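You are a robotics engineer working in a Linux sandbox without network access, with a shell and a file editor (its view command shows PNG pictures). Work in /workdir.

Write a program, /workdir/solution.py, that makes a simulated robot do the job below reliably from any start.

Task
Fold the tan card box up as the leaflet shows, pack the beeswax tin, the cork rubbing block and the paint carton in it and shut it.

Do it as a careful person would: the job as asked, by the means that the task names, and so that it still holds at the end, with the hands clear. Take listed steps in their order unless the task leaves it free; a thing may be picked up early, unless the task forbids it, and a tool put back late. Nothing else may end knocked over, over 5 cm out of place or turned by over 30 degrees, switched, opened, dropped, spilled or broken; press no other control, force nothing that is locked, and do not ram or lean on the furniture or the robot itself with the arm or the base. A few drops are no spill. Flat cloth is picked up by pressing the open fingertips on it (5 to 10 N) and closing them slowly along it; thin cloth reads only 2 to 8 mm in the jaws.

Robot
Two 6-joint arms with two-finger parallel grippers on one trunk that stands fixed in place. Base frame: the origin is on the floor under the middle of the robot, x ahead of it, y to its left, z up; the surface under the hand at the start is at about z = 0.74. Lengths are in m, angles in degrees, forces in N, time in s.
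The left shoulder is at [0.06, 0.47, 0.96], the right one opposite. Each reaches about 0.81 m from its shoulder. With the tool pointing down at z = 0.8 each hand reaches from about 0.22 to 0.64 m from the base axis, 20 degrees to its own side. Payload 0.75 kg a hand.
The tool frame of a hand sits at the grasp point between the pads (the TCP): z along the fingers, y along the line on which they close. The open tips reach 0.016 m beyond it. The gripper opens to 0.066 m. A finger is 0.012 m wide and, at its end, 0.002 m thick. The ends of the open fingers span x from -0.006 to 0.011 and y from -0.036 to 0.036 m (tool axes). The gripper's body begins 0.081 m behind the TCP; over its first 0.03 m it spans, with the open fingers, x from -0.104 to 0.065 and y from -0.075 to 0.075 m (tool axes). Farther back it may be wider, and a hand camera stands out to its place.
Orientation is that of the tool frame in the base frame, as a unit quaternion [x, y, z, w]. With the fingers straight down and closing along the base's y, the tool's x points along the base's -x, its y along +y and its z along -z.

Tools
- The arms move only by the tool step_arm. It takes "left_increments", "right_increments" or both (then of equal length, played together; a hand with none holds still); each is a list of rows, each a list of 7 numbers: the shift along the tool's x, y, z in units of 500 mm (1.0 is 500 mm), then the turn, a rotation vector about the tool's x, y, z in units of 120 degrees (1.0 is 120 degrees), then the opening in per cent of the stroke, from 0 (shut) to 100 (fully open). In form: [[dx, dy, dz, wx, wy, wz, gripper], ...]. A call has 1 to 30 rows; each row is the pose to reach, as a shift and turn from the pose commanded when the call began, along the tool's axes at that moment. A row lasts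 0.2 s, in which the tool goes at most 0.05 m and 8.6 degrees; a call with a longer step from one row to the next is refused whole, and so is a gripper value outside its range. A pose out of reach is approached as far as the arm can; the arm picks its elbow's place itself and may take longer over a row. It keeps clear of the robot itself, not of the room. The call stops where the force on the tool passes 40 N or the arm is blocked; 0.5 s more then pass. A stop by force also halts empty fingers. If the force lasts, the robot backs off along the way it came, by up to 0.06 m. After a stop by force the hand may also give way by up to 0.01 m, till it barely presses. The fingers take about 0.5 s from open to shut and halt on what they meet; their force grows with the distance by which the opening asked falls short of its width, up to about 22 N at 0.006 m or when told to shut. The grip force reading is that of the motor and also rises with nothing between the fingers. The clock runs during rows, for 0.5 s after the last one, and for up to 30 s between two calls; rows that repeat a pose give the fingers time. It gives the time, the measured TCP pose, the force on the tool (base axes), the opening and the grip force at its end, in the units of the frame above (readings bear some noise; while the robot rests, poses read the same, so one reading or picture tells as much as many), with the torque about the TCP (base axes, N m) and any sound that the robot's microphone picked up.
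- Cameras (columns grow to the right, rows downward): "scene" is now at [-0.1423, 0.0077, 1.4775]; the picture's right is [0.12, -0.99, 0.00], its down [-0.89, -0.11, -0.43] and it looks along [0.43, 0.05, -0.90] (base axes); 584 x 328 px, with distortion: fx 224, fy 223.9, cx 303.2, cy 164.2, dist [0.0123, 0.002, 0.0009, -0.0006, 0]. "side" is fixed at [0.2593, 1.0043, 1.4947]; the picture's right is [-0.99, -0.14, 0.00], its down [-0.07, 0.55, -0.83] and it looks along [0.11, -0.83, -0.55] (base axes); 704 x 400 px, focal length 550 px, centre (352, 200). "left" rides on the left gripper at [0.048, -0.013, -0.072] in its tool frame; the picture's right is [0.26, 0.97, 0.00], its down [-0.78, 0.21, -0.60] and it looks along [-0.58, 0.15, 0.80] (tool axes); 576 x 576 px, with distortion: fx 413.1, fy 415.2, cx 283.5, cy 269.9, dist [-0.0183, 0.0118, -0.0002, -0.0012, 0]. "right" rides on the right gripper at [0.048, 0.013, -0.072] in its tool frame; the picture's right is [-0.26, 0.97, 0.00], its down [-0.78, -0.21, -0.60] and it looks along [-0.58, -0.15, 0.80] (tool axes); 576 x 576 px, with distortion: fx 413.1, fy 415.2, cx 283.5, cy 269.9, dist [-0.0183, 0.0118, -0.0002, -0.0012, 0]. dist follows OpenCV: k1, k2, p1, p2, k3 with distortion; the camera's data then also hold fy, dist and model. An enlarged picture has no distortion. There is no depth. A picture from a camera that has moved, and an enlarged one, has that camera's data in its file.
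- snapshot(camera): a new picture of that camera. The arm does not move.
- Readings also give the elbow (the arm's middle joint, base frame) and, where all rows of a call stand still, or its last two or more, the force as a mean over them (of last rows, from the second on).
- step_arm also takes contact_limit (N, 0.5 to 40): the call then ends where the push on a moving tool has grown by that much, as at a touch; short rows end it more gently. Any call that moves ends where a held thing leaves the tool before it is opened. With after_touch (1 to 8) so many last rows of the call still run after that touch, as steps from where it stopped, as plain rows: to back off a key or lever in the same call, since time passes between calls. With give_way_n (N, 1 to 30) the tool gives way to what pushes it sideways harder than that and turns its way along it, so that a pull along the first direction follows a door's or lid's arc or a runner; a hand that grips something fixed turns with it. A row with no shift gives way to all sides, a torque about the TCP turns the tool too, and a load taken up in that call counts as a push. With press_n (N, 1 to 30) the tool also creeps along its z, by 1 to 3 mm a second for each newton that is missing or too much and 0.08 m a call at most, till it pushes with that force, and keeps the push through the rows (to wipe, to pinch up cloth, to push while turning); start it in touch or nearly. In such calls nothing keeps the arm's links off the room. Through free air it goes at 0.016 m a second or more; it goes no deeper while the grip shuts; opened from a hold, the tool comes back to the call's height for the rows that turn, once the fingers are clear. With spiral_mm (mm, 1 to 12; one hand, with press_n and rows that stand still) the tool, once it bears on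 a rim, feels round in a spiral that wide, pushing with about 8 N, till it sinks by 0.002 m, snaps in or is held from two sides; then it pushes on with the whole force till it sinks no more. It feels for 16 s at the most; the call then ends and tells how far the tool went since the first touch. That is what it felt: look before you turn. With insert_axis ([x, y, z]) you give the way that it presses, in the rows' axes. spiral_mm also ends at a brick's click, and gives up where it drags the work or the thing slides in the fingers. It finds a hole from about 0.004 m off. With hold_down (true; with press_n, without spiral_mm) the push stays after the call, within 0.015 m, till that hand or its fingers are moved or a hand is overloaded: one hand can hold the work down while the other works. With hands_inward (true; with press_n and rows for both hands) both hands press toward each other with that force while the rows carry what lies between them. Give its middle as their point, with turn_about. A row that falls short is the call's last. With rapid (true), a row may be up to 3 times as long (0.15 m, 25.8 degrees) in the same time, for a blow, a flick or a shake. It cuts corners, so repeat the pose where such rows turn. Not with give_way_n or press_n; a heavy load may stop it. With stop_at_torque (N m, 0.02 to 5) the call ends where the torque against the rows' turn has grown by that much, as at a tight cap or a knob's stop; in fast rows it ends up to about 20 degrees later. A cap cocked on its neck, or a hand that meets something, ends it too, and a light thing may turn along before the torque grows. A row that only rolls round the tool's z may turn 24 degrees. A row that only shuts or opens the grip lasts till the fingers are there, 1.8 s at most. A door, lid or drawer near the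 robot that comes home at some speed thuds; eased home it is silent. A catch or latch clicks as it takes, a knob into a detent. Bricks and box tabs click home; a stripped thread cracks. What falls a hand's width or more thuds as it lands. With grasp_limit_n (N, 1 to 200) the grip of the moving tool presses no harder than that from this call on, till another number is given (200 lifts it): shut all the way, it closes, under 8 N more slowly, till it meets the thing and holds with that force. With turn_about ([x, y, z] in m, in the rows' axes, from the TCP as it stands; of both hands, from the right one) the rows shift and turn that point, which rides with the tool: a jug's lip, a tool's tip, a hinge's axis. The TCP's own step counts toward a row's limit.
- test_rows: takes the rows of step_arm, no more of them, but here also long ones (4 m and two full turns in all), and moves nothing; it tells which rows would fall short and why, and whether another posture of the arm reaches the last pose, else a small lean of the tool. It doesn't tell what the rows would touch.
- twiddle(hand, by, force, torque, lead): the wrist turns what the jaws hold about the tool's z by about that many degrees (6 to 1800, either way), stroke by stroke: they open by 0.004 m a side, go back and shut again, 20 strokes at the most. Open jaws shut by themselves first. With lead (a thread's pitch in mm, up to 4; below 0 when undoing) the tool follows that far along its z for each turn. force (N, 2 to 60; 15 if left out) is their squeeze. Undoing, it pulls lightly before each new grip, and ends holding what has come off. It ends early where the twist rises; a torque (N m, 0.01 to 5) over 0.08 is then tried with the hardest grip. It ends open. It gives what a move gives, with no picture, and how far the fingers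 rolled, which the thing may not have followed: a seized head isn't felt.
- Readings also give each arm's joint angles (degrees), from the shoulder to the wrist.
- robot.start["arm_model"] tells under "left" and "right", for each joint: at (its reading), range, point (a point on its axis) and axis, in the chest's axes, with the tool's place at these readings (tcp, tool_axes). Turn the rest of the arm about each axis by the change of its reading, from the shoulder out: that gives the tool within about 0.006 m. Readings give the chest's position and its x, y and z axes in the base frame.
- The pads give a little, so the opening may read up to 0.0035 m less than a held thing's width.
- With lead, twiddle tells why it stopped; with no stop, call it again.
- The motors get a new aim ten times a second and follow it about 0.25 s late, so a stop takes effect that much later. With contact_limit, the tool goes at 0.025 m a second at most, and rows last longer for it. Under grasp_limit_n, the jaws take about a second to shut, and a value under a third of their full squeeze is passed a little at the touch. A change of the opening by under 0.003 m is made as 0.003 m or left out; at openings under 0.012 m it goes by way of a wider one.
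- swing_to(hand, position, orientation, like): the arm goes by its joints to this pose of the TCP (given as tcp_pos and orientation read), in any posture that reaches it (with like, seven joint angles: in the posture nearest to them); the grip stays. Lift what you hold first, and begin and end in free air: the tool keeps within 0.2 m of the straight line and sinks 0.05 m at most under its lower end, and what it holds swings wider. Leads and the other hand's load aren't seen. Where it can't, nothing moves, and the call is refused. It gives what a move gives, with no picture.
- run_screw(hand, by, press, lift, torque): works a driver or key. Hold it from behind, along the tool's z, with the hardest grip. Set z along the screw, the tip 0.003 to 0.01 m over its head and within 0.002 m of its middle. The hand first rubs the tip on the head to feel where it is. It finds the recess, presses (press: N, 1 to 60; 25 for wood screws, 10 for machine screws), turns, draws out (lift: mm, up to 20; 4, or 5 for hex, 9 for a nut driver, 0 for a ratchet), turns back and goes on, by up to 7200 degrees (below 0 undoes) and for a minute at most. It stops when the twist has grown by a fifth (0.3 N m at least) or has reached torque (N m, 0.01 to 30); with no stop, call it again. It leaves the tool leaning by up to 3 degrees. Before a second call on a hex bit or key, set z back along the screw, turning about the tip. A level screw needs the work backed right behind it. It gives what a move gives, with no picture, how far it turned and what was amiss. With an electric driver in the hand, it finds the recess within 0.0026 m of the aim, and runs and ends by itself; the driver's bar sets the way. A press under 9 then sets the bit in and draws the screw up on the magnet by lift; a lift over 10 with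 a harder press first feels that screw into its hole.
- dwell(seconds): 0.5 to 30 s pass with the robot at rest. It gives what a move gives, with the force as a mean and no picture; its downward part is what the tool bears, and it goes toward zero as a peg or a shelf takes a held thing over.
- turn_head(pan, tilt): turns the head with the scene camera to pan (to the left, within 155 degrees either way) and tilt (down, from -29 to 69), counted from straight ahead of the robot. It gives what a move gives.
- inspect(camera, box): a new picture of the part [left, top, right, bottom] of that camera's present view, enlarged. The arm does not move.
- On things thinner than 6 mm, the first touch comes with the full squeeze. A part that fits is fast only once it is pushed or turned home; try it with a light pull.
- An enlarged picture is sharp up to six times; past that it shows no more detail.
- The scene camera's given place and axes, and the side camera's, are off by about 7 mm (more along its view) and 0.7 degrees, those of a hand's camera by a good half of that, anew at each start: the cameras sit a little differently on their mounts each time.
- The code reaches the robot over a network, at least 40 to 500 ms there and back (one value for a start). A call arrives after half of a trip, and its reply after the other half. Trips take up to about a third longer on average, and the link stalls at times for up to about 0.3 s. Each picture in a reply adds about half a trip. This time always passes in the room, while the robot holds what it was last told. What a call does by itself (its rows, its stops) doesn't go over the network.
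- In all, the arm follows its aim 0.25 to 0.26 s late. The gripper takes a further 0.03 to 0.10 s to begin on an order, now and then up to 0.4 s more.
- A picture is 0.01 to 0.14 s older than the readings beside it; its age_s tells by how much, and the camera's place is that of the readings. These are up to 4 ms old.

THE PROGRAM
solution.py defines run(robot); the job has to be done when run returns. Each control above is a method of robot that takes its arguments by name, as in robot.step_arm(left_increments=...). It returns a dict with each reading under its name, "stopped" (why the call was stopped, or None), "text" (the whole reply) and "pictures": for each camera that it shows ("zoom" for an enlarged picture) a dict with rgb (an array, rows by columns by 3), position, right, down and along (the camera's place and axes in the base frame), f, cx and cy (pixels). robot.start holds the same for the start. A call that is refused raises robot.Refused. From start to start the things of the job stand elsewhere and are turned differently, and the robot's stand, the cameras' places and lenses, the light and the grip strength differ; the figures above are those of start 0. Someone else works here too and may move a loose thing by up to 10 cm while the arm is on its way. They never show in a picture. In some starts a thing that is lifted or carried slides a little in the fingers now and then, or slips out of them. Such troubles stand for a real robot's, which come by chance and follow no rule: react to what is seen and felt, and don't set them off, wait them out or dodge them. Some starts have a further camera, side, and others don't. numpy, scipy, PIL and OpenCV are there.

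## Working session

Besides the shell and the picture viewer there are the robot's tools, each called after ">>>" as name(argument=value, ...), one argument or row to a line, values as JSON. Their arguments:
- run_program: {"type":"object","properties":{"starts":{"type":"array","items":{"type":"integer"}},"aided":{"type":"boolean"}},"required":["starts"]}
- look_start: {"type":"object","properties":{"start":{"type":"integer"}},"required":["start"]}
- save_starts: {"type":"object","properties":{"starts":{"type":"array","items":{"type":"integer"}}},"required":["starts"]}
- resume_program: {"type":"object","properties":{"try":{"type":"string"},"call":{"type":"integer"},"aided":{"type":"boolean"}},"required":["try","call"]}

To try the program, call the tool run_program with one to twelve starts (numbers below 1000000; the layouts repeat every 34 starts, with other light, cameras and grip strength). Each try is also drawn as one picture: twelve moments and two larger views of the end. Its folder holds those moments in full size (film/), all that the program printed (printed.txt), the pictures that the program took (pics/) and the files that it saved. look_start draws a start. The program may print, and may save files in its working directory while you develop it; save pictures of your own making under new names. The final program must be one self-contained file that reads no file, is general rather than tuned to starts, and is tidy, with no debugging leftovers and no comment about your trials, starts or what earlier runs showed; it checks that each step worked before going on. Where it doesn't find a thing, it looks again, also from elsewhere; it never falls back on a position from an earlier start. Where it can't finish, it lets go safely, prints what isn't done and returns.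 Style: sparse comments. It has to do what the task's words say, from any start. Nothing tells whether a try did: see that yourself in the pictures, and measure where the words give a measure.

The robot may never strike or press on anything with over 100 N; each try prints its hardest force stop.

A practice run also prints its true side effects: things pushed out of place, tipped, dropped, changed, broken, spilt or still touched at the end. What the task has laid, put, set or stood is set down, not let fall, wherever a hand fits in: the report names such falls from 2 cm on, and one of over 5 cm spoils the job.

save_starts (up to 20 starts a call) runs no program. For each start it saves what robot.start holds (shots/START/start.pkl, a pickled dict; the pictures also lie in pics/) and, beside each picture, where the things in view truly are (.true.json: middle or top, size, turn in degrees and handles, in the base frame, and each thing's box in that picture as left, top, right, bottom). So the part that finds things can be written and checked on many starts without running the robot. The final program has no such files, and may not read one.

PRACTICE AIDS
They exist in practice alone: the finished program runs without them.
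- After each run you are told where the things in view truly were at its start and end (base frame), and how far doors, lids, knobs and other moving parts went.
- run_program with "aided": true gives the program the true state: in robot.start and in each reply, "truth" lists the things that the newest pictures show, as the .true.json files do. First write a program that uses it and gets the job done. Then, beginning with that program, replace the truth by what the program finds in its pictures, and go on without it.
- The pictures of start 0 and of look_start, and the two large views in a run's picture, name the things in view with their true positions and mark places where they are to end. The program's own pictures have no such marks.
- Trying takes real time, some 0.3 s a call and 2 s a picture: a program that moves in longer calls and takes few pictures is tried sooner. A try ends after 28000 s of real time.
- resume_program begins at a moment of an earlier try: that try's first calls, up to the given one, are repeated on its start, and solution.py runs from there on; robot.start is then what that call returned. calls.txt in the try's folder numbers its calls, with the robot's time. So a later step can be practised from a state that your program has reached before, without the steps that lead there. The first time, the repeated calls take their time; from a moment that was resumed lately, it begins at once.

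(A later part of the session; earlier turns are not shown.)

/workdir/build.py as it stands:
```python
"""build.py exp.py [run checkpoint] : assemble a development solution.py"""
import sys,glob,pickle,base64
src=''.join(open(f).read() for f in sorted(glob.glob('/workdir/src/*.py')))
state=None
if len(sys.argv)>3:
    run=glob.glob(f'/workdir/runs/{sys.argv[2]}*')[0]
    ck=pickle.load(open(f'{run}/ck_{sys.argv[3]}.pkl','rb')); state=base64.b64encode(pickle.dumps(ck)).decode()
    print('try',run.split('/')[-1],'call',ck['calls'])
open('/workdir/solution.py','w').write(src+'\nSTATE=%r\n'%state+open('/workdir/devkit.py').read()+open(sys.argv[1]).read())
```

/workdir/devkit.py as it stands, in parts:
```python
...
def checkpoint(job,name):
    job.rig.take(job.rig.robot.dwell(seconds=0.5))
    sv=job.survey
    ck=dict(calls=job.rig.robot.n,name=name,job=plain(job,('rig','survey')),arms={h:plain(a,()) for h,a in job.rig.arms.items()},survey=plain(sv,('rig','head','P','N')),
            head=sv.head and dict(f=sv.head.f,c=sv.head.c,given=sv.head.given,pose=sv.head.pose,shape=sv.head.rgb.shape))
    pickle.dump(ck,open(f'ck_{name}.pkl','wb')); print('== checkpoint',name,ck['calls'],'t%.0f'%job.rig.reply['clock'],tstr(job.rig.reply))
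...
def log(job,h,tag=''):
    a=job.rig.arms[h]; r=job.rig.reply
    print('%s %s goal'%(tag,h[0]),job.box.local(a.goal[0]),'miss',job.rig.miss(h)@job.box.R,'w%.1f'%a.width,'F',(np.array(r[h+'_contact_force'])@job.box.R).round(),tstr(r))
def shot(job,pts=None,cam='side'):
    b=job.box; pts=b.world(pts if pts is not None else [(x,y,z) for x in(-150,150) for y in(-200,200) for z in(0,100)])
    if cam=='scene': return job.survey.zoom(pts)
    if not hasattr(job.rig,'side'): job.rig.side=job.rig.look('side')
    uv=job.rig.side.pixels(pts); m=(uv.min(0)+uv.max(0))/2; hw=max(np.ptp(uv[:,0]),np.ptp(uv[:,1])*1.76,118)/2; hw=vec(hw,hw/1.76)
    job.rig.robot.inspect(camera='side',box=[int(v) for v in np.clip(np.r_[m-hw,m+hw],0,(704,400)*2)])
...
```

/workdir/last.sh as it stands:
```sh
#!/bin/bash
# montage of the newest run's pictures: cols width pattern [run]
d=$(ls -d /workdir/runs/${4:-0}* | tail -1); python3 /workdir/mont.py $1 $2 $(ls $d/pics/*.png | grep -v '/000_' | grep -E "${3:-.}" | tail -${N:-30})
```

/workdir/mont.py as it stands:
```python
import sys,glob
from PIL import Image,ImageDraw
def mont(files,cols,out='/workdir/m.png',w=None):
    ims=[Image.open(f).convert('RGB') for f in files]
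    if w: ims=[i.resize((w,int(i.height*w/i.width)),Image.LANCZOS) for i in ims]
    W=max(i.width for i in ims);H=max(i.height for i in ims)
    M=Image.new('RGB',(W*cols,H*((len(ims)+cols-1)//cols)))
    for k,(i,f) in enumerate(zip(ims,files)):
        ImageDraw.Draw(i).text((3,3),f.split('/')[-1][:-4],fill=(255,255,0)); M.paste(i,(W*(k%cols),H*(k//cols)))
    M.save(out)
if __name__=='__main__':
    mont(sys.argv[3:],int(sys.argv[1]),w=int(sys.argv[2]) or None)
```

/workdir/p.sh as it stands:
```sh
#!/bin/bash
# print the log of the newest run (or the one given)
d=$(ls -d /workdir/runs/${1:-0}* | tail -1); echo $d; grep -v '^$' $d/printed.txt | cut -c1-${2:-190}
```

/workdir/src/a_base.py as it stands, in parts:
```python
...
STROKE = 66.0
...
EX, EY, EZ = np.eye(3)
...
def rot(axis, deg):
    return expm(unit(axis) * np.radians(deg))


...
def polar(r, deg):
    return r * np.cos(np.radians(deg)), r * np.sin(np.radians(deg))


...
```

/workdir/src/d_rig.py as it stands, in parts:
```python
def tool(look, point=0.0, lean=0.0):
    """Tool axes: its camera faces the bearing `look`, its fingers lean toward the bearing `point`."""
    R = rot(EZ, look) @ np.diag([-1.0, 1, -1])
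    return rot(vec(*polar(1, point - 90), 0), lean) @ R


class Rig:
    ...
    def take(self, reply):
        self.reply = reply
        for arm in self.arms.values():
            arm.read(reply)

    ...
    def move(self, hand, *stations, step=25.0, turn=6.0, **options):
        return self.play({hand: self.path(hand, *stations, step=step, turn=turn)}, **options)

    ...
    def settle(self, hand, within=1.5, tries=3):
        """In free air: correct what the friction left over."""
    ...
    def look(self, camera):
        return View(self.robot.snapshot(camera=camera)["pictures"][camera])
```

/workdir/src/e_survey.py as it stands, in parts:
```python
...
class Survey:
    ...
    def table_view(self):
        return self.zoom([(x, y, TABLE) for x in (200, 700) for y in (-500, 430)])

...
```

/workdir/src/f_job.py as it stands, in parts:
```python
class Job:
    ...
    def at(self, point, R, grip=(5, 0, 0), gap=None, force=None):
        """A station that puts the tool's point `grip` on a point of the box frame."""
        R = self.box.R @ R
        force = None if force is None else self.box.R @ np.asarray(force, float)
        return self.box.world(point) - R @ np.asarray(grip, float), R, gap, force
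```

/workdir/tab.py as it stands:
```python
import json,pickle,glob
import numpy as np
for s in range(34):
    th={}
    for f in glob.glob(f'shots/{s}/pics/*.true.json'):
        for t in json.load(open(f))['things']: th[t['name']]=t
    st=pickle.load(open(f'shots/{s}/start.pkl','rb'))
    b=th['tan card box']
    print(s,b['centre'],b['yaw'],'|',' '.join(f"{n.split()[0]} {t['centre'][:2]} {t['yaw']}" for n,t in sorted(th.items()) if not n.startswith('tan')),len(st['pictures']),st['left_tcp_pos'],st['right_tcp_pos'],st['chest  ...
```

```bash
cd /workdir && ls runs runs/010_start4 runs/010_start4/film start0 start0/pics && ./p.sh 010 && python3 tab.py
```

```text
runs:
003_start4
004_start4
005_start4
006_start1
006_start4
007_start4
008_start4
009_start4
010_start4

runs/010_start4:
calls.txt
film
film.png
pics
printed.txt
solution.py

runs/010_start4/film:
00_63s.png
01_70s.png
02_75s.png
03_81s.png
04_87s.png
05_92s.png
06_98s.png
07_104s.png
08_110s.png
09_116s.png
10_126s.png
11_131s.png

start0:
pics

start0/pics:
000_left.json
000_left.png
000_right.json
000_right.png
000_scene.json
000_scene.png
000_side.json
000_side.png
/workdir/runs/010_start4
 r goal [  0. -10.  70.] miss [ 0.6 -2.6  2.1] w66.0 F [-7. -8.  4.] box 326,27,741,5 
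 r goal [  0. -10.  10.] miss [1.2 0.1 2.3] w66.0 F [-4. -5.  4.] box 326,27,741,5 
 r goal [  0. -10.  10.] miss [ 0.5  0.6 -0.2] w66.0 F [-6. -6.  4.] box 326,27,741,5 
0 r goal [  0. -10.   3.] miss [1.  2.2 2.7] w65.8 F [-5. -6.  7.] box 326,29,741,5 
4 r goal [  0. -10.   3.] miss [1.3 2.3 2.6] w65.9 F [ 1.  2. 12.] box 327,29,741,5 
8 r goal [  0. -10.   3.] miss [1.3 2.2 2.4] w65.9 F [ 4.  5. 19.] box 327,29,741,5 
12 r goal [  0. -10.   3.] miss [1.4 2.2 2.4] w65.9 F [ 2.  3. 23.] box 327,29,741,5 
 l goal [116.   15.9  74.2] miss [1.9 1.8 0.8] w66.0 F [-9.  9.  1.] box 327,29,741,5 
 l goal [116.   15.9  12.2] miss [ 0.8 -0.   2.1] w66.0 F [ 1. -1.  2.] box 327,29,741,5 
 l goal [116.   15.9  12.2] miss [0.  0.5 0.1] w66.0 F [ 3. -3.  3.] box 327,29,741,5 
 l goal [114.   15.9   4.2] miss [0.8 1.2 2.4] w66.0 F [ 3.  1. 16.] box 327,29,741,5 
 l goal [107.   15.9   4.2] miss [3.6 0.4 3.2] w65.2 F [13. -7.  2.] box 327,29,741,5 
 l goal [107.   15.9   4.2] miss [-2.9 -2.5  3.3] w66.0 F [ 9. -0.  6.] box 327,29,741,5 
3 l goal [107.2  15.9   6.3] miss [-5.8 -3.3  1. ] w66.0 F [2. 3. 7.] box 327,29,741,5 
6 l goal [107.   15.9   8.4] miss [-6.8 -2.5 -0.9] w66.0 F [ 8. -6. -1.] box 327,29,741,5 
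10 l goal [106.6  15.9  11.2] miss [-7.9 -2.6 -3.7] w66.0 F [10. -8. -5.] box 327,29,741,5 
15 l goal [105.6  15.9  14.6] miss [-10.9  -1.2  -6.9] w66.0 F [ 8. -9. -6.] box 327,29,741,5 
22 l goal [103.7  15.9  19.2] miss [-11.2  -1.9  -8.1] w66.0 F [  8. -10.  -6.] box 327,29,741,5 
30 l goal [100.8  15.9  23.9] miss [-8.7 -0.4 -6.4] w66.0 F [  9. -11.  -5.] box 327,29,741,5 
40 l goal [95.9 15.9 29.1] miss [-4.9 -0.1 -5.3] w66.0 F [  9. -11.  -5.] box 327,29,741,5 
50 l goal [89.9 15.9 33.4] miss [-0.2 -0.2 -1.1] w66.0 F [ 10. -11.  -5.] box 327,29,741,5 
60 l goal [82.9 15.9 36.5] miss [-0.3 -0.5 -1.7] w66.0 F [ 10. -10.  -5.] box 327,29,741,5 
70 l goal [75.2 15.9 39.7] miss [-0.1 -0.3 -1.7] w66.0 F [  9. -10.  -5.] box 327,29,741,5 
80 l goal [67.  15.9 41.6] miss [-0.2 -0.5 -1.2] w66.0 F [  9. -10.  -5.] box 327,29,741,5 
90 l goal [58.5 15.9 42. ] miss [ 0.4  0.7 -2. ] w66.0 F [  9. -10.  -5.] box 327,29,741,5 
100 l goal [50.  15.9 41. ] miss [ 0.7 -0.1 -1.3] w66.0 F [ 7. -9. -4.] box 327,29,741,5 
110 l goal [41.8 15.9 38.4] miss [ 1.2  0.1 -1.4] w66.0 F [  8. -10.  -4.] box 327,29,741,5 
120 l goal [34.1 15.9 34.5] miss [ 0.3  0.7 -0.8] w66.0 F [ 7. -9. -5.] box 327,29,741,5 
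 l goal [92.  15.9 44.2] miss [-0.4  0.9 -0.3] w66.0 F [-8.  9.  1.] box 327,29,741,5 
 l goal [97.  15.9 94.2] miss [-0.   0.8 -2.2] w66.0 F [-0.  1. -5.] box 327,29,741,5 
 r goal [  0. -10.   3.] miss [1.4 1.9 2.3] w65.9 F [-1.  1. 26.] box 327,29,741,5 
 r goal [  0. -10.   3.] miss [1.4 1.9 2.3] w65.9 F [-1.  1. 27.] box 327,29,741,5 
 r goal [  0. -10.   3.] miss [1.4 1.9 2.3] w65.9 F [-0.  1. 27.] box 327,29,741,5 
0 [0.313, -0.031, 0.741] -178.0 | beeswax [0.497, 0.124] 24.0 cork [0.568, -0.062] -152.0 paint [0.464, 0.262] -45.0 4 [0.3666, 0.2624, 1.0578] [0.3338, -0.1185, 0.9804] [0.0002, -0.0001, 0.96]
1 [0.332, 0.065, 0.741] -171.0 | beeswax [0.569, -0.133] -36.0 cork [0.545, 0.017] 175.0 paint [0.568, 0.26] -86.0 4 [0.3687, 0.1975, 1.0144] [0.2849, -0.0534, 1.0489] [0.0, 0.0001, 0.96]
2 [0.374, -0.095, 0.741] -173.0 | beeswax [0.59, -0.138] 132.0 cork [0.596, 0.057] 106.0 paint [0.486, 0.2] 155.0 4 [0.3334, 0.12, 1.0011] [0.4193, -0.2396, 0.9793] [-0.0001, -0.0001, 0.9601]
3 [0.35, -0.019, 0.741] 166.0 | beeswax [0.542, -0.214] 15.0 cork [0.588, -0.096] 95.0 paint [0.561, 0.052] 58.0 4 [0.2721, 0.1019, 1.058] [0.3991, -0.2317, 1.0119] [-0.0, -0.0001, 0.96]
4 [0.326, 0.027, 0.741] -175.0 | beeswax [0.567, -0.113] -142.0 cork [0.519, 0.007] 99.0 paint [0.542, 0.131] 9.0 4 [0.4074, 0.1803, 0.9666] [0.322, -0.1487, 1.0432] [-0.0001, -0.0002, 0.9599]
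5 [0.342, -0.011, 0.741] 174.0 | beeswax [0.539, -0.107] 155.0 cork [0.564, 0.086] -3.0 paint [0.62, 0.201] -118.0 4 [0.3254, 0.1401, 0.9951] [0.3873, -0.1571, 0.9703] [0.0001, -0.0, 0.96]
6 [0.344, -0.067, 0.741] -154.0 | beeswax [0.553, -0.118] -36.0 cork [0.553, 0.127] 54.0 paint [0.515, 0.228] 39.0 4 [0.3178, 0.1565, 1.0378] [0.3217, -0.1472, 1.0468] [-0.0001, 0.0, 0.9598]
7 [0.382, -0.002, 0.741] -179.0 | beeswax [0.594, -0.267] 9.0 cork [0.614, -0.112] 108.0 paint [0.589, 0.057] -151.0 4 [0.3465, 0.0723, 0.9901] [0.3127, -0.1656, 1.0526] [0.0, -0.0, 0.9601]
8 [0.347, -0.032, 0.741] 170.0 | beeswax [0.538, -0.017] -103.0 cork [0.562, 0.132] 54.0 paint [0.442, 0.273] 119.0 4 [0.3667, 0.2007, 0.9946] [0.3449, -0.08, 1.0181] [-0.0002, -0.0, 0.96]
9 [0.294, 0.06, 0.741] -167.0 | beeswax [0.588, -0.172] -162.0 cork [0.576, 0.127] 93.0 paint [0.467, 0.292] -164.0 4 [0.3676, 0.1988, 1.0352] [0.3498, -0.0536, 0.9867] [0.0, -0.0001, 0.9599]
10 [0.315, -0.008, 0.741] -166.0 | beeswax [0.619, 0.262] 56.0 cork [0.493, 0.173] -143.0 paint [0.581, 0.012] 80.0 4 [0.3626, 0.2089, 1.0392] [0.3391, -0.1016, 1.0174] [-0.0, 0.0001, 0.9601]
11 [0.389, -0.073, 0.741] 148.0 | beeswax [0.55, -0.26] -99.0 cork [0.613, 0.153] -149.0 paint [0.509, 0.17] -71.0 4 [0.3785, 0.1769, 1.0065] [0.3691, -0.1964, 1.0038] [-0.0001, -0.0, 0.9601]
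12 [0.353, -0.076, 0.741] -168.0 | beeswax [0.578, -0.116] 103.0 cork [0.568, 0.001] 168.0 paint [0.567, 0.122] 33.0 4 [0.3258, 0.1401, 1.0154] [0.3233, -0.1447, 1.0536] [-0.0001, -0.0, 0.9599]
13 [0.312, 0.097, 0.741] -172.0 | beeswax [0.608, 0.234] 35.0 cork [0.536, 0.008] -74.0 paint [0.453, 0.323] -46.0 tapered [0.532, 0.503] -90.0 4 [0.4698, 0.3436, 0.978] [0.3536, -0.0193, 0.9764] [0.0001, 0.0002, 0.9601]
14 [0.358, -0.071, 0.741] -171.0 | beeswax [0.586, -0.057] 82.0 cork [0.551, 0.103] 9.0 paint [0.476, 0.194] 92.0 tapered [0.532, 0.411] -90.0 4 [0.3686, 0.1973, 0.9795] [0.3311, -0.125, 1.0471] [0.0, -0.0001, 0.96]
15 [0.373, 0.022, 0.741] -170.0 | beeswax [0.556, -0.092] -113.0 cork [0.475, 0.252] 169.0 paint [0.548, 0.064] 111.0 4 [0.3661, 0.2031, 1.0324] [0.3453, -0.0769, 0.9675] [0.0001, -0.0, 0.96]
16 [0.336, -0.095, 0.741] -179.0 | beeswax [0.524, -0.339] 95.0 cork [0.53, -0.12] -95.0 paint [0.579, 0.116] 10.0 4 [0.3477, 0.0667, 0.9729] [0.377, -0.2728, 1.0317] [-0.0002, -0.0, 0.96]
17 [0.343, 0.082, 0.741] 166.0 | beeswax [0.568, 0.099] -76.0 cork [0.527, -0.024] 134.0 paint [0.572, 0.252] -176.0 tapered [0.532, 0.453] -90.0 4 [0.394, 0.307, 1.0] [0.3484, -0.0619, 1.0209] [0.0, -0.0001, 0.9599]
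18 [0.349, 0.051, 0.741] -178.0 | beeswax [0.538, -0.079] 145.0 cork [0.534, -0.255] -75.0 paint [0.546, 0.095] -78.0 4 [0.3264, 0.1381, 1.0208] [0.3216, -0.1488, 1.0274] [-0.0001, -0.0001, 0.9599]
19 [0.331, -0.159, 0.741] -161.0 | beeswax [0.581, -0.205] -69.0 cork [0.577, -0.08] -28.0 paint [0.521, 0.067] 107.0 tapered [0.532, 0.311] -90.0 4 [0.3405, 0.0967, 1.0105] [0.3044, -0.1814, 1.0704] [-0.0, -0.0001, 0.9602]
20 [0.348, -0.057, 0.741] 166.0 | beeswax [0.594, 0.024] 148.0 cork [0.55, -0.195] 53.0 paint [0.52, 0.179] -169.0 4 [0.2689, 0.11, 1.0749] [0.3577, -0.2162, 1.063] [-0.0001, -0.0, 0.9602]
21 [0.292, 0.075, 0.741] 162.0 | beeswax [0.55, 0.284] -34.0 cork [0.503, -0.181] 16.0 paint [0.561, 0.159] -171.0 4 [0.3634, 0.2084, 1.0514] [0.2789, -0.0778, 1.0713] [0.0, 0.0001, 0.9601]
22 [0.283, -0.014, 0.741] -164.0 | beeswax [0.549, -0.135] 44.0 cork [0.509, -0.007] -134.0 paint [0.581, 0.123] -81.0 4 [0.376, 0.183, 0.9683] [0.3323, -0.1224, 1.0293] [0.0, 0.0001, 0.96]
23 [0.345, 0.07, 0.741] -179.0 | beeswax [0.532, -0.18] 95.0 cork [0.548, -0.041] 154.0 paint [0.565, 0.154] -74.0 4 [0.3656, 0.2033, 1.0472] [0.335, -0.1138, 1.0079] [-0.0001, -0.0, 0.9601]
24 [0.375, 0.025, 0.741] 173.0 | beeswax [0.552, -0.259] 133.0 cork [0.601, -0.093] 67.0 paint [0.587, 0.087] -131.0 4 [0.3287, 0.1313, 1.0036] [0.3218, -0.1486, 1.0503] [-0.0001, 0.0002, 0.9599]
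25 [0.342, -0.149, 0.741] 161.0 | beeswax [0.562, 0.025] 177.0 cork [0.605, -0.132] -32.0 paint [0.481, 0.129] -127.0 4 [0.2816, 0.0689, 1.0725] [0.3763, -0.2663, 1.0421] [0.0, 0.0002, 0.9601]
26 [0.313, 0.027, 0.741] -168.0 | beeswax [0.568, -0.14] 32.0 cork [0.505, 0.021] -80.0 paint [0.562, 0.135] -38.0 4 [0.3304, 0.1264, 0.9938] [0.3284, -0.1323, 1.0224] [-0.0, -0.0, 0.96]
27 [0.338, -0.063, 0.741] 174.0 | beeswax [0.558, -0.153] 82.0 cork [0.538, 0.134] 6.0 paint [0.43, 0.197] -50.0 4 [0.3225, 0.1469, 1.0127] [0.3341, -0.1172, 0.9992] [-0.0001, 0.0002, 0.9599]
28 [0.288, -0.052, 0.741] 168.0 | beeswax [0.502, -0.18] -162.0 cork [0.513, -0.014] -173.0 paint [0.565, 0.083] -75.0 4 [0.3317, 0.125, 1.0533] [0.3165, -0.1589, 1.0416] [0.0001, -0.0001, 0.9601]
29 [0.339, -0.152, 0.741] -157.0 | beeswax [0.589, -0.223] 36.0 cork [0.564, -0.119] -104.0 paint [0.438, 0.11] 106.0 4 [0.2886, 0.0245, 1.0481] [0.4606, -0.334, 1.0186] [0.0001, 0.0001, 0.9601]
30 [0.323, -0.046, 0.741] -153.0 | beeswax [0.526, -0.013] -61.0 cork [0.514, 0.098] -7.0 paint [0.452, 0.258] 42.0 4 [0.3501, 0.228, 1.0705] [0.3446, -0.0788, 0.9746] [0.0, -0.0001, 0.9601]
31 [0.351, 0.149, 0.741] -167.0 | beeswax [0.555, -0.131] 74.0 cork [0.577, 0.173] -77.0 paint [0.588, 0.281] 26.0 4 [0.3686, 0.3372, 1.039] [0.2892, -0.0246, 1.0726] [-0.0, -0.0001, 0.9599]
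32 [0.325, -0.054, 0.741] 156.0 | beeswax [0.533, -0.142] -3.0 cork [0.589, 0.04] 92.0 paint [0.597, 0.177] 13.0 4 [0.3387, 0.1042, 1.0214] [0.3203, -0.1518, 1.0246] [-0.0001, 0.0001, 0.9599]
33 [0.365, -0.023, 0.741] -169.0 | beeswax [0.573, -0.066] -72.0 cork [0.646, 0.108] -64.0 paint [0.554, 0.177] 59.0 4 [0.3207, 0.1516, 1.0664] [0.2752, -0.0911, 1.0716] [0.0001, -0.0001, 0.96]
```

View /workdir/start0/pics/000_side.png

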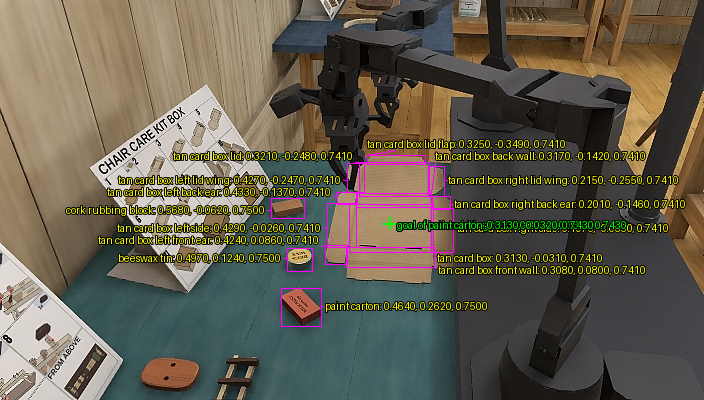

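```bash
cd /workdir && ls runs/010_start4/pics | grep png | tr '\n' ' '; sed -n 30,45p runs/010_start4/calls.txt | cut -c1-200
cat > exp.py <<'EOF'
def experiment(job,at):
    rig=job.rig; at=job.at
    job.survey.table_view()
    RH=tool(-90,90,30); G=(0,0,0)
    rig.move('right',at((0,-10,70),RH,G,STROKE),step=40,turn=8)
    rig.move('right',at((0,-10,10),RH,G),step=12); rig.settle('right'); log(job,'right')
    for f in(0,6):
        rig.move('right',at((0,-10,4),RH,G,force=(0,0,-f))); log(job,'right',f)
    RL=rot(EY,20)@tool(-90,-90,10); G=(10,33,0)
    print(RL)
    rig.move('left',at((151,25,70),RL,G,STROKE),step=40,turn=8); log(job,'left')
    rig.move('left',at((151,25,8),RL,G),step=12); log(job,'left'); rig.settle('left'); log(job,'left')
    rig.move('left',at((151,25,0),RL,G,force=(0,0,-2)),step=4); log(job,'left')
    rig.move('left',at((140,25,0),RL,G,force=(-1,0,-1)),step=3); log(job,'left')
    rig.move('left',at((140,25,0),RL,G,force=(-3,0,0))); log(job,'left')
    shot(job,[(140,25,0),(90,25,60)]); rig.look('left'); job.survey.table_view()
    for t in (3,6,10,15,22,30,40,50,60,70,80,90,100,110,120):
        x,z=polar(48.8,t); fx,fz=polar(-3*np.clip((40-t)/30,0,1),t)
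        drop=np.interp(t,[0,20,60,120],[0,2,6,8])
        rig.move('left',at((91.5+x,25,z-drop),RL,G,force=(fx,0,fz)),step=3); log(job,'left',t)
        if t in(15,60,120): shot(job,[(140,25,0),(90,25,60)])
    rig.move('left',at((125,25,40),RL,G),step=6); log(job,'left')
    rig.move('left',at((130,25,90),RL,G)); log(job,'left')
    for k in range(3): rig.take(rig.robot.dwell(seconds=4)); log(job,'right')
EOF
python3 build.py exp.py 008 cal
```

```text
044_zoom.png 062_side.png 063_zoom.png 064_left.png 070_zoom.png 077_zoom.png 086_zoom.png 30 59.5 s snapshot
31 63.4 s step_arm
32 65.0 s dwell
33 65.4 s inspect
34 69.8 s step_arm
35 71.7 s step_arm
36 73.0 s step_arm
37 74.2 s step_arm
38 75.3 s step_arm
39 76.4 s step_arm
40 77.5 s step_arm
41 80.9 s step_arm
42 82.9 s step_arm
43 83.9 s step_arm
44 85.3 s step_arm
45 86.8 s step_arm
try 008_start4 call 32
```

>>> resume_program(
  try="008_start4",
  call=32,
  aided=true,
)

```text
start 4: the program ran to its end; ended at 131 s after 41 calls; force stops 0; side effects: kit is still touched; picture: runs/011_start4/film.png
truly, at the start (base frame, m): tan card box middle [0.326, 0.027, 0.741], turned -175.0 degrees; beeswax tin middle [0.567, -0.113, 0.75], turned -142.0 degrees; tan card box inside top [0.326, 0.026, 0.743], turned -175.0 degrees; cork rubbing block middle [0.519, 0.007, 0.75], turned 99.0 degrees; paint carton middle [0.542, 0.131, 0.75], turned 9.0 degrees; tan card box left front ear middle [0.432, 0.149, 0.741], turned to -0.0 degrees (shut 90.0, open 0.0); tan card box wall top middle [0.314, 0.166, 0.741], turned to -0.0 degrees (shut 90.0, open 0.0); tan card box inner wall middle [0.312, 0.193, 0.741], turned to -0.0 degrees (shut 90.0, open 0.0); tan card box front wall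 middle [0.317, 0.138, 0.741], turned to -0.0 degrees (shut 90.0, open 0.0); tan card box left side middle [0.442, 0.037, 0.741], turned to 0.0 degrees (shut 90.0, open 0.0); tan card box lid middle [0.344, -0.189, 0.741], turned to 0.0 degrees (shut 90.0, open 0.0); tan card box right front ear middle [0.201, 0.13, 0.741], turned to -0.0 degrees (shut 90.0, open 0.0); tan card box back wall middle [0.335, -0.084, 0.741], turned to -0.0 degrees (shut 90.0, open 0.0); tan card box right lid wing middle [0.238, -0.201, 0.741], turned to 0.0 degrees (shut 90.0, open 0.0); tan card box right back ear middle [0.219, -0.093, 0.741], turned to 0.0 degrees (shut 90.0, open 0.0); tan card box left lid wing middle [0.45, -0.184, 0.741], turned to 0.0 degrees (shut 90.0, open 0.0)
truly, at the end (base frame, m): tan card box middle [0.324, 0.028, 0.741], turned -175.0 degrees; beeswax tin middle [0.567, -0.113, 0.75], turned -142.0 degrees; tan card box inside top [0.324, 0.026, 0.743], turned -175.0 degrees; cork rubbing block middle [0.519, 0.007, 0.75], turned 99.0 degrees; paint carton middle [0.542, 0.131, 0.75], turned 9.0 degrees; tan card box back wall middle [0.334, -0.083, 0.741], turned to 0.1 degrees (shut 90.0, open 0.0); tan card box left side middle [0.44, 0.038, 0.742], turned to 0.2 degrees (shut 90.0, open 0.0); tan card box right side middle [0.209, 0.017, 0.742], turned to 0.0 degrees (shut 90.0, open 0.0); tan card box front wall middle [0.314, 0.139, 0.741], turned to -0.0 degrees (shut 90.0, open 0.0); tan card box left back ear middle [0.45, -0.072, 0.742], turned to 0.0 degrees (shut 90.0, open 0.0); tan card box right back ear middle [0.219, -0.093, 0.742], turned to 0.0 degrees (shut 90.0, open 0.0); tan card box left front ear middle [0.43, 0.15, 0.742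], turned to -0.0 degrees (shut 90.0, open 0.0); tan card box wall top middle [0.312, 0.166, 0.742], turned to -0.0 degrees (shut 90.0, open 0.0); tan card box right front ear middle [0.199, 0.129, 0.742], turned to -0.0 degrees (shut 90.0, open 0.0); tan card box inner wall middle [0.309, 0.194, 0.742], turned to -0.0 degrees (shut 90.0, open 0.0); tan card box lid middle [0.344, -0.189, 0.742], turned to -0.1 degrees (shut 90.0, open 0.0)
truly, parts that move: tan card box left front ear turns from 90 (shut) to 0 (open) degrees: -0 at the start, -0 to -0 on the way, -0 at the end; tan card box wall top turns from 90 (shut) to 0 (open) degrees: -0 at the start, -0 to -0 on the way, -0 at the end; tan card box inner wall turns from 90 (shut) to 0 (open) degrees: -0 at the start, -0 to -0 on the way, -0 at the end; tan card box front wall turns from 90 (shut) to 0 (open) degrees: -0 at the start, -0 to -0 on the way, -0 at the end; tan card box left side turns from 90 (shut) to 0 (open) degrees: 0 at the start, 0 to 6.6 on the way, 0.2 at the end; tan card box lid turns from 90 (shut) to 0 (open) degrees: 0 at the start, -0.1 to 0 on the way, -0.1 at the end; tan card box right front ear turns from 90 (shut) to 0 (open) degrees: -0 at the start, -0 to -0 on the way, -0 at the end; tan card box back wall turns from 90 (shut) to 0 (open) degrees: -0 at the start, -0 to 0.1 on the way, 0.1 at the end
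5 
70 l goal [77.8 15.2 52.4] miss [-0.3  0.9 -2.6] w66.0 F [ 13. -15.  -3.] box 324,28,741,5 
80 l goal [69.6 15.2 54.3] miss [ 0.2  1.1 -2.9] w66.0 F [ 14. -15.  -3.] box 324,28,741,5 
90 l goal [61.1 15.2 54.7] miss [-0.3  0.9 -2.8] w66.0 F [ 13. -15.  -4.] box 324,28,741,5 
100 l goal [52.6 15.2 53.6] miss [ 0.9  0.8 -2. ] w66.0 F [ 12. -14.  -3.] box 324,28,741,5 
110 l goal [44.4 15.2 51.1] miss [ 0.2  0.6 -2. ] w66.0 F [ 12. -14.  -4.] box 324,28,741,5 
120 l goal [36.7 15.2 47.2] miss [-0.3  1.5 -2.3] w66.0 F [ 11. -13.  -4.] box 324,28,741,5 
 l goal [94.6 15.2 52.9] miss [-0.   0.6 -0.1] w66.0 F [-14.  14.   1.] box 324,28,741,5 
 l goal [ 99.6  15.2 102.9] miss [-0.4  1.  -3.1] w66.0 F [-2.  1. -6.] box 324,28,741,5 
 r goal [  0. -10.   4.] miss [-0.1  2.1  1.6] w65.9 F [-1.  2. 15.] box 324,28,741,5 
 r goal [  0. -10.   4.] miss [-0.1  2.1  1.6] w65.9 F [ 1.  2. 15.] box 324,28,741,5 
 r goal [  0. -10.   4.] miss [-0.1  2.   1.6] w65.9 F [-0.  1. 14.] box 324,28,741,5
```

```bash
cd /workdir && ./p.sh
```

```text
/workdir/runs/011_start4
 r goal [  0. -10.  10.] miss [ 0.5  0.6 -0.2] w66.0 F [-6. -6.  4.] box 326,27,741,5 
0 r goal [  0. -10.   4.] miss [0.3 1.7 1.9] w65.9 F [-5. -6.  6.] box 326,28,741,5 
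6 r goal [  0. -10.   4.] miss [1.6 2.6 1.5] w65.9 F [ 2.  6. 14.] box 326,29,741,5 
[[-0.1  0.9 -0.3]
 [ 1.   0.  -0.2]
 [-0.2 -0.3 -0.9]]
 l goal [120.6  15.2  82.9] miss [ 2.  -1.6  2.5] w66.0 F [-16.  16.   0.] box 326,28,741,5 
 l goal [120.6  15.2  20.9] miss [ 0.8 -0.7  2. ] w66.0 F [ 4. -3.  3.] box 326,28,741,5 
 l goal [120.6  15.2  20.9] miss [-1.6 -0.  -1.8] w66.0 F [ 12. -13.  -4.] box 326,28,741,5 
 l goal [120.6  15.2  12.9] miss [-0.2  0.8  1.1] w65.7 F [-4.  5.  7.] box 326,28,741,5 
 l goal [109.6  15.2  12.9] miss [2.4 1.2 0.8] w66.0 F [ 18. -14.  -0.] box 326,28,741,5 
 l goal [109.6  15.2  12.9] miss [1.  1.2 0.9] w66.0 F [ 22. -14.  -3.] box 326,28,741,5 
3 l goal [109.8  15.2  15.2] miss [0.7 0.9 4.1] w66.0 F [-6. 13. -2.] box 326,28,741,5 LS=6
6 l goal [109.6  15.2  17.4] miss [0.8 0.8 2.1] w66.0 F [-1.  8. -4.] box 326,28,741,5 LS=6
10 l goal [109.1  15.2  20.4] miss [ 1.   1.  -0.6] w66.0 F [ 18. -11.  -6.] box 326,28,741,5 LS=7
15 l goal [108.2  15.2  24. ] miss [ 0.4  2.3 -4. ] w66.0 F [ 22. -16.  -6.] box 325,28,741,5 LS=7
22 l goal [106.3  15.2  29. ] miss [-6.  -1.8 -5.4] w66.0 F [ 15. -16.  -6.] box 324,28,741,5 
30 l goal [103.3  15.2  34.3] miss [-2.3 -0.6 -4.5] w66.0 F [ 15. -16.  -6.] box 324,28,741,5 
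40 l goal [98.5 15.2 40.3] miss [-1.1  0.6 -2.6] w66.0 F [ 16. -17.  -4.] box 324,28,741,5 
50 l goal [92.5 15.2 45.3] miss [-0.7  0.6 -3. ] w66.0 F [ 16. -16.  -4.] box 324,28,741,5 
60 l goal [85.5 15.2 49.2] miss [ 0.1  0.8 -2.9] w66.0 F [ 14. -16.  -4.] box 324,28,741,5 
70 l goal [77.8 15.2 52.4] miss [-0.3  0.9 -2.6] w66.0 F [ 13. -15.  -3.] box 324,28,741,5 
80 l goal [69.6 15.2 54.3] miss [ 0.2  1.1 -2.9] w66.0 F [ 14. -15.  -3.] box 324,28,741,5 
90 l goal [61.1 15.2 54.7] miss [-0.3  0.9 -2.8] w66.0 F [ 13. -15.  -4.] box 324,28,741,5 
100 l goal [52.6 15.2 53.6] miss [ 0.9  0.8 -2. ] w66.0 F [ 12. -14.  -3.] box 324,28,741,5 
110 l goal [44.4 15.2 51.1] miss [ 0.2  0.6 -2. ] w66.0 F [ 12. -14.  -4.] box 324,28,741,5 
120 l goal [36.7 15.2 47.2] miss [-0.3  1.5 -2.3] w66.0 F [ 11. -13.  -4.] box 324,28,741,5 
 l goal [94.6 15.2 52.9] miss [-0.   0.6 -0.1] w66.0 F [-14.  14.   1.] box 324,28,741,5 
 l goal [ 99.6  15.2 102.9] miss [-0.4  1.  -3.1] w66.0 F [-2.  1. -6.] box 324,28,741,5 
 r goal [  0. -10.   4.] miss [-0.1  2.1  1.6] w65.9 F [-1.  2. 15.] box 324,28,741,5 
 r goal [  0. -10.   4.] miss [-0.1  2.1  1.6] w65.9 F [ 1.  2. 15.] box 324,28,741,5 
 r goal [  0. -10.   4.] miss [-0.1  2.   1.6] w65.9 F [-0.  1. 14.] box 324,28,741,5 
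```

```bash
cd /workdir && ls runs/011_start4/pics | grep png | tr '\n' ' '; d=runs/011_start4/pics; python3 mont.py 2 700 $(ls $d/*.png | grep -E 'zoom|left' | sed -n '2,5p')
```

```text
044_zoom.png 062_side.png 063_zoom.png 064_left.png 065_zoom.png 071_zoom.png 078_zoom.png 087_zoom.png 
```

View /workdir/m.png

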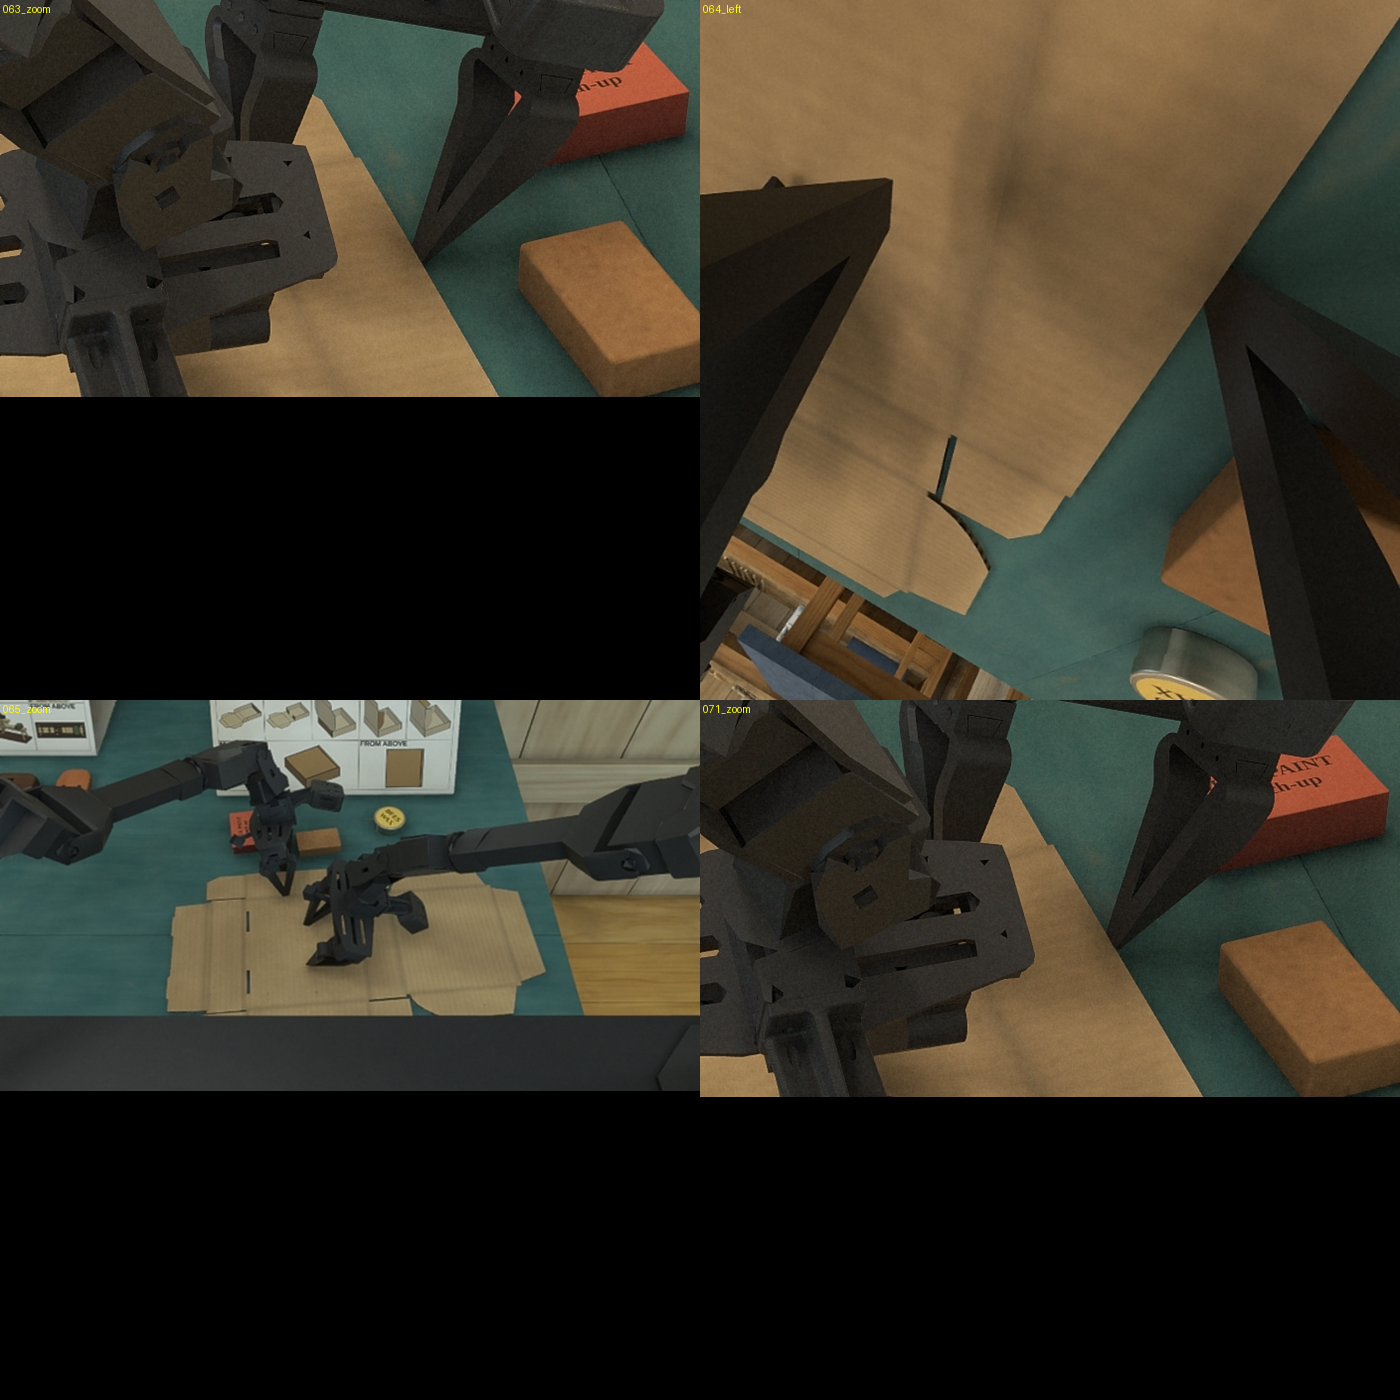

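```bash
cd /workdir && cat > exp.py <<'EOF'
def experiment(job,at):
    rig=job.rig; at=job.at
    job.survey.table_view()
    RH=tool(-90,90,30); G=(0,0,0)
    rig.move('right',at((0,-10,70),RH,G,STROKE),step=40,turn=8)
    rig.move('right',at((0,-10,10),RH,G),step=12); rig.settle('right')
    rig.move('right',at((0,-10,4),RH,G,force=(0,0,-8))); log(job,'right')
    checkpoint(job,'held')
    G=(5,33,0)
    for lean in (30,45,56):
        RL=tool(0,-90,lean)
        rig.move('left',at((0,200,40),RL,G,STROKE),step=40,turn=8)
        rig.move('left',at((0,200,6),RL,G),step=12); log(job,'left',lean)
        rig.move('left',at((0,198,0),RL,G,force=(0,0,-3)),step=4); log(job,'left')
        for y in (190,186,182,178,172):
            rig.move('left',at((0,y,0),RL,G,force=(0,0,-3)),step=3); log(job,'left',y)
        shot(job,[(0,200,0),(0,130,60)])
        rig.move('left',at((0,200,4),RL,G),step=10)
EOF
python3 build.py exp.py 008 cal
```

```text
try 008_start4 call 32
```

>>> resume_program(
  try="008_start4",
  call=32,
  aided=true,
)

```text
start 4: the program ran to its end; ended at 120 s after 39 calls; force stops 15, the hardest at 52 N; side effects: none; picture: runs/012_start4/film.png
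truly, at the start (base frame, m): tan card box middle [0.326, 0.027, 0.741], turned -175.0 degrees; beeswax tin middle [0.567, -0.113, 0.75], turned -142.0 degrees; tan card box inside top [0.326, 0.026, 0.743], turned -175.0 degrees; cork rubbing block middle [0.519, 0.007, 0.75], turned 99.0 degrees; paint carton middle [0.542, 0.131, 0.75], turned 9.0 degrees; tan card box left front ear middle [0.432, 0.149, 0.741], turned to -0.0 degrees (shut 90.0, open 0.0); tan card box wall top middle [0.314, 0.166, 0.741], turned to -0.0 degrees (shut 90.0, open 0.0); tan card box inner wall middle [0.312, 0.193, 0.741], turned to -0.0 degrees (shut 90.0, open 0.0); tan card box front wall middle [0.317, 0.138, 0.741], turned to -0.0 degrees (shut 90.0, open 0.0); tan card box left side middle [0.442, 0.037, 0.741], turned to 0.0 degrees (shut 90.0, open 0.0); tan card box lid middle [0.344, -0.189, 0.741], turned to 0.0 degrees (shut 90.0, open 0.0); tan card box right front ear middle [0.201, 0.13, 0.741], turned to -0.0 degrees (shut 90.0, open 0.0); tan card box back wall middle [0.335, -0.084, 0.741], turned to -0.0 degrees (shut 90.0, open 0.0); tan card box right lid wing middle [0.238, -0.201, 0.741], turned to 0.0 degrees (shut 90.0, open 0.0); tan card box right back ear middle [0.219, -0.093, 0.741], turned to 0.0 degrees (shut 90.0, open 0.0); tan card box left lid wing middle [0.45, -0.184, 0.741], turned to 0.0 degrees (shut 90.0, open 0.0)
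truly, at the end (base frame, m): tan card box middle [0.327, 0.029, 0.741], turned -175.0 degrees; beeswax tin middle [0.567, -0.113, 0.75], turned -142.0 degrees; tan card box inside top [0.327, 0.028, 0.743], turned -175.0 degrees; cork rubbing block middle [0.519, 0.007, 0.75], turned 99.0 degrees; paint carton middle [0.542, 0.131, 0.75], turned 9.0 degrees; tan card box inner wall middle [0.313, 0.195, 0.742], turned to -0.0 degrees (shut 90.0, open 0.0); tan card box wall top middle [0.315, 0.168, 0.742], turned to -0.0 degrees (shut 90.0, open 0.0); tan card box front wall middle [0.317, 0.14, 0.742], turned to 0.0 degrees (shut 90.0, open 0.0); tan card box back wall middle [0.336, -0.081, 0.741], turned to 0.0 degrees (shut 90.0, open 0.0); tan card box right side middle [0.211, 0.02, 0.742], turned to 0.0 degrees (shut 90.0, open 0.0); tan card box left side middle [0.442, 0.039, 0.742], turned to 0.0 degrees (shut 90.0, open 0.0); tan card box left front ear middle [0.433, 0.151, 0.742], turned to -0.0 degrees (shut 90.0, open 0.0); tan card box right back ear middle [0.22, -0.091, 0.742], turned to 0.0 degrees (shut 90.0, open 0.0); tan card box left back ear middle [0.451, -0.071, 0.742], turned to 0.0 degrees (shut 90.0, open 0.0); tan card box right front ear middle [0.202, 0.132, 0.742], turned to -0.0 degrees (shut 90.0, open 0.0); tan card box lid middle [0.345, -0.187, 0.741], turned to -0.0 degrees (shut 90.0, open 0.0)
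truly, parts that move: tan card box left front ear turns from 90 (shut) to 0 (open) degrees: -0 at the start, -0 to -0 on the way, -0 at the end; tan card box wall top turns from 90 (shut) to 0 (open) degrees: -0 at the start, -0 to -0 on the way, -0 at the end; tan card box inner wall turns from 90 (shut) to 0 (open) degrees: -0 at the start, -0 to -0 on the way, -0 at the end; tan card box front wall turns from 90 (shut) to 0 (open) degrees: -0 at the start, -0 to -0 on the way, 0 at the end; tan card box left side turns from 90 (shut) to 0 (open) degrees: 0 at the start, 0 to 0 on the way, 0 at the end; tan card box lid turns from 90 (shut) to 0 (open) degrees: 0 at the start, -0.1 to 0 on the way, -0 at the end; tan card box right front ear turns from 90 (shut) to 0 (open) degrees: -0 at the start, -0 to -0 on the way, -0 at the end; tan card box back wall turns from 90 (shut) to 0 (open) degrees: -0 at the start, -0 to 0.1 on the way, 0 at the end
w 4 (left hand): the force on the tool passed its limit at 49 N (the readings are from after the stop); the commanded pose is now the measured one
186 l goal [  5.1 182.1  28.3] miss [0. 0. 0.] w65.0 F [-1.  2.  6.] box 327,29,741,5 
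stopped: stopped in row 4 (left hand): the force on the tool passed its limit at 46 N (the readings are from after the stop); the commanded pose is now the measured one
182 l goal [  5.4 181.9  28.1] miss [0. 0. 0.] w65.0 F [-1.  2.  6.] box 327,29,741,5 
stopped: stopped in row 4 (left hand): the force on the tool passed its limit at 45 N (the readings are from after the stop); the commanded pose is now the measured one
178 l goal [  5.8 181.9  28. ] miss [0. 0. 0.] w64.9 F [-1.  2.  5.] box 327,29,741,5 
stopped: stopped in row 4 (left hand): the force on the tool passed its limit at 52 N (the readings are from after the stop); the commanded pose is now the measured one
172 l goal [  6. 182.  28.] miss [0. 0. 0.] w64.9 F [-0.  2.  4.] box 327,29,741,5
```

```bash
cd /workdir && ./p.sh; N=3 ./last.sh 2 600 zoom
```

```text
/workdir/runs/012_start4
 r goal [  0. -10.   4.] miss [-0.4 -0.8  1.4] w65.8 F [ -8. -12.  25.] box 326,28,741,5 
== checkpoint held 40 t77 box 326,28,741,5 
30 l goal [  5.  171.4  22.5] miss [-1.4 -0.4 -1.2] w66.0 F [-1.  0.  4.] box 326,29,741,5 
 l goal [  5.  169.4  16.5] miss [-0.8  1.5  0.6] w66.0 F [-9. 14. 21.] box 326,29,741,5 
stopped: stopped in row 3 (left hand): the force on the tool passed its limit at 40 N (the readings are from after the stop); the commanded pose is now the measured one
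190 l goal [  4.9 170.9  16.9] miss [0. 0. 0.] w66.0 F [-0.  4.  9.] box 327,29,741,5 
stopped: stopped in row 5 (left hand): the force on the tool passed its limit at 42 N (the readings are from after the stop); the commanded pose is now the measured one
186 l goal [  5.  170.9  16.8] miss [0. 0. 0.] w65.7 F [-2.  2.  4.] box 327,29,741,5 
stopped: stopped in row 4 (left hand): the force on the tool passed its limit at 42 N (the readings are from after the stop); the commanded pose is now the measured one
182 l goal [  5.3 170.9  16.8] miss [0. 0. 0.] w65.6 F [-3.  2.  4.] box 327,29,741,5 
stopped: stopped in row 5 (left hand): the force on the tool passed its limit at 50 N (the readings are from after the stop); the commanded pose is now the measured one
178 l goal [  6.3 171.   16.5] miss [0. 0. 0.] w64.9 F [-2. -0.  3.] box 327,29,741,5 
stopped: stopped in row 4 (left hand): the force on the tool passed its limit at 41 N (the readings are from after the stop); the commanded pose is now the measured one
172 l goal [  5.9 170.7  16.4] miss [0. 0. 0.] w65.5 F [-1.  0.  2.] box 327,29,741,5 
45 l goal [  5.  176.7  29.3] miss [-0.5  0.7 -2.9] w66.0 F [-5.  3.  5.] box 327,29,741,5 
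 l goal [  5.  174.7  23.3] miss [0.5 2.9 0.7] w65.0 F [-11.  20.  27.] box 327,29,741,5 
stopped: stopped in row 3 (left hand): the force on the tool passed its limit at 40 N (the readings are from after the stop); the commanded pose is now the measured one
190 l goal [  5.5 177.7  24.1] miss [0. 0. 0.] w65.1 F [-3.  2.  4.] box 327,29,741,5 
stopped: stopped in row 4 (left hand): the force on the tool passed its limit at 47 N (the readings are from after the stop); the commanded pose is now the measured one
186 l goal [  5.9 177.6  24. ] miss [0. 0. 0.] w65.1 F [-2.  3.  4.] box 327,29,741,5 
stopped: stopped in row 4 (left hand): the force on the tool passed its limit at 48 N (the readings are from after the stop); the commanded pose is now the measured one
182 l goal [  6.2 177.7  23.9] miss [0. 0. 0.] w65.1 F [-3.  2.  4.] box 327,29,741,5 
stopped: stopped in row 4 (left hand): the force on the tool passed its limit at 49 N (the readings are from after the stop); the commanded pose is now the measured one
178 l goal [  6.5 177.6  23.9] miss [0. 0. 0.] w65.2 F [-3.  2.  5.] box 327,29,741,5 
stopped: stopped in row 4 (left hand): the force on the tool passed its limit at 46 N (the readings are from after the stop); the commanded pose is now the measured one
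172 l goal [  6.7 177.3  23.7] miss [0. 0. 0.] w65.2 F [-2.  2.  4.] box 327,29,741,5 
56 l goal [  5.  181.5  33.4] miss [-1.6  0.7 -3.3] w66.0 F [-5.  1.  6.] box 327,29,741,5 
 l goal [  5.  179.5  27.4] miss [-0.3  2.8  0.4] w63.8 F [-10.  21.  31.] box 327,29,741,5 
stopped: stopped in row 2 (left hand): the force on the tool passed its limit at 41 N (the readings are from after the stop); the commanded pose is now the measured one
190 l goal [  4.5 182.3  28.2] miss [0. 0. 0.] w64.8 F [-0.  2.  5.] box 327,29,741,5 
stopped: stopped in row 4 (left hand): the force on the tool passed its limit at 49 N (the readings are from after the stop); the commanded pose is now the measured one
186 l goal [  5.1 182.1  28.3] miss [0. 0. 0.] w65.0 F [-1.  2.  6.] box 327,29,741,5 
stopped: stopped in row 4 (left hand): the force on the tool passed its limit at 46 N (the readings are from after the stop); the commanded pose is now the measured one
182 l goal [  5.4 181.9  28.1] miss [0. 0. 0.] w65.0 F [-1.  2.  6.] box 327,29,741,5 
stopped: stopped in row 4 (left hand): the force on the tool passed its limit at 45 N (the readings are from after the stop); the commanded pose is now the measured one
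178 l goal [  5.8 181.9  28. ] miss [0. 0. 0.] w64.9 F [-1.  2.  5.] box 327,29,741,5 
stopped: stopped in row 4 (left hand): the force on the tool passed its limit at 52 N (the readings are from after the stop); the commanded pose is now the measured one
172 l goal [  6. 182.  28.] miss [0. 0. 0.] w64.9 F [-0.  2.  4.] box 327,29,741,5 
```

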